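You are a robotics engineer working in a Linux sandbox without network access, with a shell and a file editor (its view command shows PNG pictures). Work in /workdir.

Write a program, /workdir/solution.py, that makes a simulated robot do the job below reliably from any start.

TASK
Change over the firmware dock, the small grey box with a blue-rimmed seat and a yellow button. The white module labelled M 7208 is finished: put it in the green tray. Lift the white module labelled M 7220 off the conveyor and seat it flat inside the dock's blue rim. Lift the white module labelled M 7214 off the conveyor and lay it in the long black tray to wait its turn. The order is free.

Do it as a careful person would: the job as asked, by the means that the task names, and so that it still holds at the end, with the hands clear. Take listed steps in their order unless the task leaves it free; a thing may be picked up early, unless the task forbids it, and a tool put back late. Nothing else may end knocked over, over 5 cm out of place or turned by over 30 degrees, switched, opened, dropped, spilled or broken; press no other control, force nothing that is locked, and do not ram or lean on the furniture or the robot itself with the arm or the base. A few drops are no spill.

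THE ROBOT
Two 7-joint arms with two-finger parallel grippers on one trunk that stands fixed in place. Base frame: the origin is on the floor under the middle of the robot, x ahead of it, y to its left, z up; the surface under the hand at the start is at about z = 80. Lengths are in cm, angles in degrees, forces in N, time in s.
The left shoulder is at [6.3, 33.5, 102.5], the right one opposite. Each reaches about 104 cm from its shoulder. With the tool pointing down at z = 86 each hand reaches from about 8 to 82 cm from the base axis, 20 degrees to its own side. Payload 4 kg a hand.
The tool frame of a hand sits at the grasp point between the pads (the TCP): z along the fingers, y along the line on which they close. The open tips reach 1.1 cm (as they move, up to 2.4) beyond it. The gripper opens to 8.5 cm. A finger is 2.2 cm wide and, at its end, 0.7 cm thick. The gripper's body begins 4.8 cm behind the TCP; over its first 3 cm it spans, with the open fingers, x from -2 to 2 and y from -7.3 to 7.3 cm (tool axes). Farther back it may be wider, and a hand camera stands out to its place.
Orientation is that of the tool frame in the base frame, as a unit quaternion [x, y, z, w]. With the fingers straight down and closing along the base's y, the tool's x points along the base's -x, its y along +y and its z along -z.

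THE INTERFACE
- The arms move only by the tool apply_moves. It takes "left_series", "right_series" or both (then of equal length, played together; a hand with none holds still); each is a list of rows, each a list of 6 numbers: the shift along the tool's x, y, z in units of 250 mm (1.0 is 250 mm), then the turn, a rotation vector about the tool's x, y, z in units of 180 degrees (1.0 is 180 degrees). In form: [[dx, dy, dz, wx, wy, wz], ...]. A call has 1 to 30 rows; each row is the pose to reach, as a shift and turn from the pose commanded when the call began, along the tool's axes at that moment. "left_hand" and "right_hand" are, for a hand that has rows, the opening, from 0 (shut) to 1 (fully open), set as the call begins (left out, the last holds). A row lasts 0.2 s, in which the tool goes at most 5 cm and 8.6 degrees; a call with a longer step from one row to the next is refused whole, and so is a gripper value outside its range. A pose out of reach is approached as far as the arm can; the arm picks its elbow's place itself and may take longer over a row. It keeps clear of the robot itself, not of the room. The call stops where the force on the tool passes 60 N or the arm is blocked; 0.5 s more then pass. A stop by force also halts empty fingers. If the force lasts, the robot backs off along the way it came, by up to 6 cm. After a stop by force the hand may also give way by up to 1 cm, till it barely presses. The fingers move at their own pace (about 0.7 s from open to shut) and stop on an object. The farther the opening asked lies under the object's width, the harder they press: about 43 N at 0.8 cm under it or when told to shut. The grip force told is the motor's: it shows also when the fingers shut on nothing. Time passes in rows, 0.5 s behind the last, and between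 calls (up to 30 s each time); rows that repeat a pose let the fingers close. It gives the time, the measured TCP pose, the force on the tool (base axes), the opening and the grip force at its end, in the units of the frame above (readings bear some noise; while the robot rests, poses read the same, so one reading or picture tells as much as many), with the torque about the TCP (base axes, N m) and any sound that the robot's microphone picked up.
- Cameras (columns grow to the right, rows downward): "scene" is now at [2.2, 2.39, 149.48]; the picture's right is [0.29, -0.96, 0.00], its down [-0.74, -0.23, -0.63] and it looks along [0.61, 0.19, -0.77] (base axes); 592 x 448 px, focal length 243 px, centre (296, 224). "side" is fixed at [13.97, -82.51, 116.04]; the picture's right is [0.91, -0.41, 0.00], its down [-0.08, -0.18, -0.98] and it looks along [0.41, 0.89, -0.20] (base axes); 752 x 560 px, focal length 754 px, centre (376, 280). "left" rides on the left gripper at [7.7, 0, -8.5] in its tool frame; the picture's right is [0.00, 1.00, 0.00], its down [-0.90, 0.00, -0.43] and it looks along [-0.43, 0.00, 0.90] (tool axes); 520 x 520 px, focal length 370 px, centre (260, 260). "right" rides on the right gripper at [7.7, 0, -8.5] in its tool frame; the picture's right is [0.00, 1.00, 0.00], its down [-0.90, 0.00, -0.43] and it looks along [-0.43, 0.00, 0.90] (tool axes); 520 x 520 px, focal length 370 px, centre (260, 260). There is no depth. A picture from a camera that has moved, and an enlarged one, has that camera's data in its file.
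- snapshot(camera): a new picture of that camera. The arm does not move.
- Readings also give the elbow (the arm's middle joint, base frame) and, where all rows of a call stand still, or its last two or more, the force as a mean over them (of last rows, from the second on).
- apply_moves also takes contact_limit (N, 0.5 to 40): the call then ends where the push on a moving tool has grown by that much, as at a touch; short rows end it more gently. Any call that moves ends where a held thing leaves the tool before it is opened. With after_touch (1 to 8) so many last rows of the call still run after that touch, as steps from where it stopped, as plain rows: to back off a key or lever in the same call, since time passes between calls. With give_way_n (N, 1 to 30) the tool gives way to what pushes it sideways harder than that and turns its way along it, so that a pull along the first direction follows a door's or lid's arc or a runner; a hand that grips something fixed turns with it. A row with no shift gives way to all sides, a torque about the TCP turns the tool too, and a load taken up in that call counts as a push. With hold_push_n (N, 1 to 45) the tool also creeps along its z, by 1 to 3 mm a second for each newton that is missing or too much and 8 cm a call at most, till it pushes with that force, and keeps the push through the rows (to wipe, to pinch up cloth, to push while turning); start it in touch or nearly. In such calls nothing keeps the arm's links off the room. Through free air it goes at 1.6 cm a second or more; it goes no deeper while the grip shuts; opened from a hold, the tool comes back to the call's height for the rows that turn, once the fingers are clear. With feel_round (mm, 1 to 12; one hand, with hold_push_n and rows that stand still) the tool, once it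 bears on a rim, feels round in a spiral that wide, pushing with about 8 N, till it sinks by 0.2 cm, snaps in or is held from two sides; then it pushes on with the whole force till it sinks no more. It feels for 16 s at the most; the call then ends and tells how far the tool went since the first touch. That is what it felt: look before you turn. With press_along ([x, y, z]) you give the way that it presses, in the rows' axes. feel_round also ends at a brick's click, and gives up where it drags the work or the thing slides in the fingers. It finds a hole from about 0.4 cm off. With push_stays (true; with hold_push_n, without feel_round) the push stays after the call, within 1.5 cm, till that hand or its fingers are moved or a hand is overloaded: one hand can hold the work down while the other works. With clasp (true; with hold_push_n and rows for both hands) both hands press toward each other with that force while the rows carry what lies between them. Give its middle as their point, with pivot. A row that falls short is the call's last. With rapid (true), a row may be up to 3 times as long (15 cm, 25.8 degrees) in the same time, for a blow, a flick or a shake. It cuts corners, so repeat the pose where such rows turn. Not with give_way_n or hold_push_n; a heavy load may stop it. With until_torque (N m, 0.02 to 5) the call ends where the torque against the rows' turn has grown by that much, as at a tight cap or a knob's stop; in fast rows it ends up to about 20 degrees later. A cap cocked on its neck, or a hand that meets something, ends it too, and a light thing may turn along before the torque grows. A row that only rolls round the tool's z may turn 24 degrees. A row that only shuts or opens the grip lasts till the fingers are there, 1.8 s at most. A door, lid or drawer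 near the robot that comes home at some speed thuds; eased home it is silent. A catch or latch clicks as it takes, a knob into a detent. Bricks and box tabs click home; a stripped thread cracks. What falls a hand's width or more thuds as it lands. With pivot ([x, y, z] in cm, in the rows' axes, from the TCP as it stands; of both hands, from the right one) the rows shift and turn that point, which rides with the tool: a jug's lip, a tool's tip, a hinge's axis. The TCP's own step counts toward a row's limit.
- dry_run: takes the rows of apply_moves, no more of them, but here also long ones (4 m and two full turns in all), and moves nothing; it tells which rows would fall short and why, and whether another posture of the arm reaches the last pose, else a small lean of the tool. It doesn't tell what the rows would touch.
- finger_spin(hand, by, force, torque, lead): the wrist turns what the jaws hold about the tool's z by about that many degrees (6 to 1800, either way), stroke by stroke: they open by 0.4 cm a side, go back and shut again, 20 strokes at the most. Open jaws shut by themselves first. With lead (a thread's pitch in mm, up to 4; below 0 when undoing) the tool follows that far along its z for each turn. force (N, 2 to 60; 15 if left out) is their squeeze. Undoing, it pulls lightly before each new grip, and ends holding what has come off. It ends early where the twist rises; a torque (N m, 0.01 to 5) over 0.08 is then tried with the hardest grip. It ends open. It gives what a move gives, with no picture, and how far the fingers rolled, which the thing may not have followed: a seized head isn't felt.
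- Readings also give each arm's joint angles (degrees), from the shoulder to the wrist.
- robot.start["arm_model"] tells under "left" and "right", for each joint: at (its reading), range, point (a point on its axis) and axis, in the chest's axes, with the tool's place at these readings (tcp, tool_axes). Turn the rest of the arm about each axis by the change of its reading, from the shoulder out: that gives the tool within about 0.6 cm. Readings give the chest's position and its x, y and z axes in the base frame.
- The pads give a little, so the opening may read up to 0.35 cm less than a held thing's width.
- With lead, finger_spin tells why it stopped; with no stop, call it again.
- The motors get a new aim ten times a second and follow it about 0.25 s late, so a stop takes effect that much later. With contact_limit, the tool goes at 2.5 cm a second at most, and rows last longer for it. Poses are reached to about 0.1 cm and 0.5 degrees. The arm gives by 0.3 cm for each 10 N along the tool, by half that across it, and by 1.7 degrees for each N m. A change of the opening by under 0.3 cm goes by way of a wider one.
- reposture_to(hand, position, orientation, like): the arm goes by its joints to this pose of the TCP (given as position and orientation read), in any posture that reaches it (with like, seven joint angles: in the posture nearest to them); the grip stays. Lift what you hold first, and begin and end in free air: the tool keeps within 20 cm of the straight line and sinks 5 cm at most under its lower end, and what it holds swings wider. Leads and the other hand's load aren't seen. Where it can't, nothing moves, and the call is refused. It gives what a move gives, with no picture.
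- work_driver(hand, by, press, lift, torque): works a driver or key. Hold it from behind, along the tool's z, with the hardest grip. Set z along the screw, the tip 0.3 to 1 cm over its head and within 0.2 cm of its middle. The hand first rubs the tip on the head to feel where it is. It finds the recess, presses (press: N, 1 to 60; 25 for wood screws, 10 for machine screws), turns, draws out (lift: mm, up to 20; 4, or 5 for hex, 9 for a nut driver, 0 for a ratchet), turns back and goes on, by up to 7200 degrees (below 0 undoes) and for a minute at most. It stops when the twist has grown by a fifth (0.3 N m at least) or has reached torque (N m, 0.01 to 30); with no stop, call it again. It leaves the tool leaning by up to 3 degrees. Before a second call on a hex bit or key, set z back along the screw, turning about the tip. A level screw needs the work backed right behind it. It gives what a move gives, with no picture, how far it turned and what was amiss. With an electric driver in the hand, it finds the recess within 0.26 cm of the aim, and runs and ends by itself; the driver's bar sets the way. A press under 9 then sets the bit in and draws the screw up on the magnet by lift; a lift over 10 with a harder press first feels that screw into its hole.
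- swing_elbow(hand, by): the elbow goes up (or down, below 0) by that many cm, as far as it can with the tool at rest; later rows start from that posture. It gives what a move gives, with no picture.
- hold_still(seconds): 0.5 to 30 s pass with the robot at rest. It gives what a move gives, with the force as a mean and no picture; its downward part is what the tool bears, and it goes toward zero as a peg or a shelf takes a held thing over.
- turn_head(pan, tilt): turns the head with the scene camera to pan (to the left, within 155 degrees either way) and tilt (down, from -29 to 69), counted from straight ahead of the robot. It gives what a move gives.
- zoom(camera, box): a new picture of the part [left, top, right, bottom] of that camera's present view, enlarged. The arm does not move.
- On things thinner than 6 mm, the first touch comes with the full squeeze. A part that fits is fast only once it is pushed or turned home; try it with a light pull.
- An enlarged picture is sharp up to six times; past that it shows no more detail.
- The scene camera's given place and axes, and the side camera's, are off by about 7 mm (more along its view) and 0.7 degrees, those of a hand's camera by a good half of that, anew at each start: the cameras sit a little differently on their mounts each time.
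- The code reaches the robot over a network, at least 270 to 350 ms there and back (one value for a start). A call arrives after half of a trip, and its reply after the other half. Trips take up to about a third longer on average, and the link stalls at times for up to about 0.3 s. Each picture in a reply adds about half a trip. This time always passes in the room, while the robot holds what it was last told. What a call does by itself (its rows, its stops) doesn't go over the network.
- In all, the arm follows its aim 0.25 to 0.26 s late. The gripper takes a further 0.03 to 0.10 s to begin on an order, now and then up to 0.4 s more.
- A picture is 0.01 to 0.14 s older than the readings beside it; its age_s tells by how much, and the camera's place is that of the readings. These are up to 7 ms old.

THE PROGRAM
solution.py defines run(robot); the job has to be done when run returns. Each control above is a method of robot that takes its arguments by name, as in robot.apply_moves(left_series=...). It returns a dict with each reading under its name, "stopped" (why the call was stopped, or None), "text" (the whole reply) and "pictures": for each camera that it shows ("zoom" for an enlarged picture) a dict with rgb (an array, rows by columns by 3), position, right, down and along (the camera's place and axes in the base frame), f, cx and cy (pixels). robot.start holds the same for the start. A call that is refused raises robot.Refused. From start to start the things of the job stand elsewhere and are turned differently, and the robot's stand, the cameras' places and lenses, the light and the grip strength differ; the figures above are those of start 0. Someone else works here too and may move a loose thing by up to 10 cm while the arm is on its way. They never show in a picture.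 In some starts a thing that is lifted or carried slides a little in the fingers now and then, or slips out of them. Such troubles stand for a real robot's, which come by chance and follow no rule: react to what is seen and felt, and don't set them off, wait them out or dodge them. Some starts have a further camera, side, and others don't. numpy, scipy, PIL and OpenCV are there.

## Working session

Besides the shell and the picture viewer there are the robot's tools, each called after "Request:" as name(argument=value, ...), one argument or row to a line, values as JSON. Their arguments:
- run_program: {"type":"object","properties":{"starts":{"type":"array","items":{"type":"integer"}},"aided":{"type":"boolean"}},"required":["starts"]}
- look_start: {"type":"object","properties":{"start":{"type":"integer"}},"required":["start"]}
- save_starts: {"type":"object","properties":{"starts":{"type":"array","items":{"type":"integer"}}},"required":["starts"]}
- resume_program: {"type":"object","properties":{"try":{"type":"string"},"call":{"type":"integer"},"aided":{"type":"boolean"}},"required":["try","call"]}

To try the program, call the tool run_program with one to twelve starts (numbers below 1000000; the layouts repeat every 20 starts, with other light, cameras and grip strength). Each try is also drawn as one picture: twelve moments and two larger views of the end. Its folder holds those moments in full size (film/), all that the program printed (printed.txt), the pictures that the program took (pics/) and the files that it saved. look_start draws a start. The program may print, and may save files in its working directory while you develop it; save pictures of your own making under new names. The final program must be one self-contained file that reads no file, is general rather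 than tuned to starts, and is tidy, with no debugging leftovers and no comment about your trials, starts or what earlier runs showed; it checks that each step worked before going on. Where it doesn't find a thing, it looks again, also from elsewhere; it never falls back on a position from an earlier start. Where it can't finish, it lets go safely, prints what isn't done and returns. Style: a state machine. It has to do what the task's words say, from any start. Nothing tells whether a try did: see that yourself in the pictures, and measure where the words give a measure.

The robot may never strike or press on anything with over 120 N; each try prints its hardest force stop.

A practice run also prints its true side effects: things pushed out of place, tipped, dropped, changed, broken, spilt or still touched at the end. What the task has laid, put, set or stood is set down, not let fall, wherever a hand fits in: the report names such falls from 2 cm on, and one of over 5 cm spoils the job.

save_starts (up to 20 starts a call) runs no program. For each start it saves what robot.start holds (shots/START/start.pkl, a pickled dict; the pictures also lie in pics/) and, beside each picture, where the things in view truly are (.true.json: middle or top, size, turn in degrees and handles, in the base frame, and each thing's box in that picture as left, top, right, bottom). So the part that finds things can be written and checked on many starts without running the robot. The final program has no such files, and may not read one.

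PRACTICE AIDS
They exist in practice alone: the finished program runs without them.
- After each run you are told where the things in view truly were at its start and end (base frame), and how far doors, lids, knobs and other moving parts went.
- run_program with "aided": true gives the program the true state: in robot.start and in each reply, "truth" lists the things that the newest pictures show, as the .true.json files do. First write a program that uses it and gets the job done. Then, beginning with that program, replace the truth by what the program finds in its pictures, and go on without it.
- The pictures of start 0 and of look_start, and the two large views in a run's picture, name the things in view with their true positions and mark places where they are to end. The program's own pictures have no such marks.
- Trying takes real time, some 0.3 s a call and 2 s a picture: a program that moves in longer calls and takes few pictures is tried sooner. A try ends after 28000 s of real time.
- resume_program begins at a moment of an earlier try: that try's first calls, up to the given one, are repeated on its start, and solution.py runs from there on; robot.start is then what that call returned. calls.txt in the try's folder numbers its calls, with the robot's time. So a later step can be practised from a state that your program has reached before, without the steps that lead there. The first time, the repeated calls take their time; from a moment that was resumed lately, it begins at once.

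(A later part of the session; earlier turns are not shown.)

Request:
run_program(
  starts=[20],
)

```text
start 20: the program ran to its end; ended at 330 s after 161 calls; force stops 0; side effects: none; picture: runs/004_start20/film.png
truly, at the start (base frame, cm): radio module middle [55.0, -25.5, 84.0], turned -90.0 degrees; green pass tray top [28.9, 41.4, 80.4], turned 75.0 degrees; radio module middle [89.9, -3.0, 91.5], turned -4.0 degrees; firmware dock seat top [55.0, -25.5, 82.5], turned -90.0 degrees; radio module middle [74.5, 18.0, 91.5], turned -10.0 degrees; black parts tray top [41.9, -11.4, 80.4], turned -174.0 degrees; belt direction switch middle [52.8, 35.0, 88.6], turned to -25.0 degrees (shut -25.0, open 25.0); shuttle switch middle [60.3, 35.0, 88.6], turned to -25.0 degrees (shut -25.0, open 25.0); belt stop button middle [54.0, 41.0, 86.8], slid to -0.0 (shut 0.0, open 0.4); belt start button middle [54.0, 46.5, 86.8], slid to -0.0 (shut 0.0, open 0.4); pass tray middle [28.9, 41.4, 81.2], turned 75.0 degrees; reset button middle [61.2, 41.0, 86.8], slid to -0.0 (shut 0.0, open 0.4); belt speed dial middle [61.2, 46.5, 87.2], turned to 90.0 degrees (shut 0.0, open 180.0); parts tray middle [41.9, -11.4, 81.1], turned -174.0 degrees; main switch middle [54.5, 53.5, 87.4], turned to 90.0 degrees (shut 0.0, open 90.0)
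truly, at the end (base frame, cm): radio module middle [29.4, 41.9, 81.9], turned -106.0 degrees; green pass tray top [28.9, 41.4, 80.4], turned 74.0 degrees; radio module middle [55.0, -25.5, 84.0], turned -90.0 degrees; firmware dock seat top [55.0, -25.5, 82.5], turned -90.0 degrees; radio module middle [41.4, -11.6, 81.9], turned -166.0 degrees; black parts tray top [41.9, -11.4, 80.4], turned -174.0 degrees; pass tray middle [28.9, 41.4, 81.2], turned 74.0 degrees; main switch middle [54.5, 53.5, 87.4], turned to 90.0 degrees (shut 0.0, open 90.0); belt start button middle [54.0, 46.5, 86.8], slid to -0.0 (shut 0.0, open 0.4)
truly, parts that move: belt direction switch turns from -25 (shut) to 25 (open) degrees: -25 at the start, -25 to -25 on the way, -25 at the end; shuttle switch turns from -25 (shut) to 25 (open) degrees: -25 at the start, -25 to -25 on the way, -25 at the end; belt stop button slides from 0 (shut) to 4 (open) mm: -0 at the start, -0 to -0 on the way, -0 at the end; belt start button slides from 0 (shut) to 4 (open) mm: -0 at the start, -0 to -0 on the way, -0 at the end; reset button slides from 0 (shut) to 4 (open) mm: -0 at the start, -0 to -0 on the way, -0 at the end; belt speed dial turns from 0 (shut) to 180 (open) degrees: 90 at the start, 90 to 90 on the way, 90 at the end; main switch turns from 0 (shut) to 90 (open) degrees: 90 at the start, 90 to 90 on the way, 90 at the end; firmware button slides from 0 (shut) to 4 (open) mm: -0 at the start, -0 to -0 on the way, -0 at the end
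] stopped in row 5 (left hand): the force on the tool changed by as much as was asked; the commanded pose now lies on the row's line, as far along as the tool got stopped in row 5 (left hand): the force on the tool changed by as much as was asked; the commanded pose now lies on the row's line, as far along as the tool got
   [152] snapshot t=310.2 left  
      face fit (41.42 -11.65 83.44 yaw -166.4 tilt 0.5) match 0.96 
   find_again (41.43 -11.64 81.89 yaw -166.4 tilt 0.5) expected (41.51 -11.67 82.01 yaw -166.4 tilt 0.1) 0.3s
== release 7214 black tray
   [153] apply_moves t=312.2 left n=1 [ 41.99 -11.48  85.2 ] [-166.2   -0.7   16.1] w=7.7 F=[0.5, 0.6, 0.6] j=[ 37  53 -15  63  -2  74 120]  
   [154] apply_moves t=314.9 left n=8 [ 43.53 -11.12  94.94] [-166.2   -0.7   16.1] w=7.7 F=[-0.5, -0.1, 1.3] j=[ 36  50 -16  51  -2  89 119]  
== verify 7214 black tray
   [155] snapshot t=314.9 left  
      face fit (41.40 -11.64 83.42 yaw -166.3 tilt 0.8) match 0.96 
      face fit (41.40 -11.64 83.45 yaw -166.4 tilt 0.0) match 0.96 flat
   sight_modules {'7214': '(41.40 -11.64 81.90 yaw -166.4 tilt 0.0)'} 1.0s
      fit_holder black tray guess (41.37 -11.24 0.00 yaw 6.3 tilt 0.0) -> (41.49 -11.15 0.00 yaw 5.8 tilt 0.0) 60.0 0.52
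   sight_holder black tray True (41.49 -11.15 0.00 yaw 5.8 tilt 0.0) 0.6s
M 7214 lies in the black tray.
== choose 7214 black tray
== final_check 7214 black tray
   [156] apply_moves t=318.8 left n=5 [ 43.6  -11.12 108.01] [-166.2   -0.7   16.1] w=7.7 F=[1.0, -0.5, -0.2] j=[ 39  51 -16  24  -2 114 115]  
   [157] reposture_to t=325.6 left n=0 [ 22.03  62.05 111.99] [61.1 -0.1 -0.2] w=7.7 F=[-0.2, 0.2, 0.2] j=[-55   2   7  90   0  87   1]  
   [158] snapshot t=325.6 scene  
   [159] zoom t=325.6 scene  
      face fit (29.64 43.71 84.00 yaw -105.3 tilt 2.6) match 0.97 
      face fit (29.83 43.99 83.47 yaw -106.0 tilt 0.4) match 0.92 flat
   sight_modules {'7208': '(29.42 41.98 81.90 yaw -105.7 tilt 0.0)'} 1.5s
   [160] zoom t=325.6 scene  
      face fit (41.99 -10.41 83.69 yaw -165.9 tilt 2.2) match 0.97 
      face fit (42.08 -10.45 83.46 yaw -166.7 tilt 0.2) match 0.95 flat
   sight_modules {'7214': '(41.40 -11.64 81.90 yaw -166.4 tilt 0.0)'} 0.8s
   [161] zoom t=325.6 scene  
      face fit (55.25 -24.17 86.27 yaw -90.3 tilt 1.2) match 0.98 
      face fit (55.84 -24.45 85.55 yaw -90.8 tilt 0.0) match 0.97 flat
   sight_modules {'7220': '(54.95 -25.44 84.00 yaw -90.3 tilt 0.0)'} 0.8s
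== finish 7220 black tray
The changeover is done.
```

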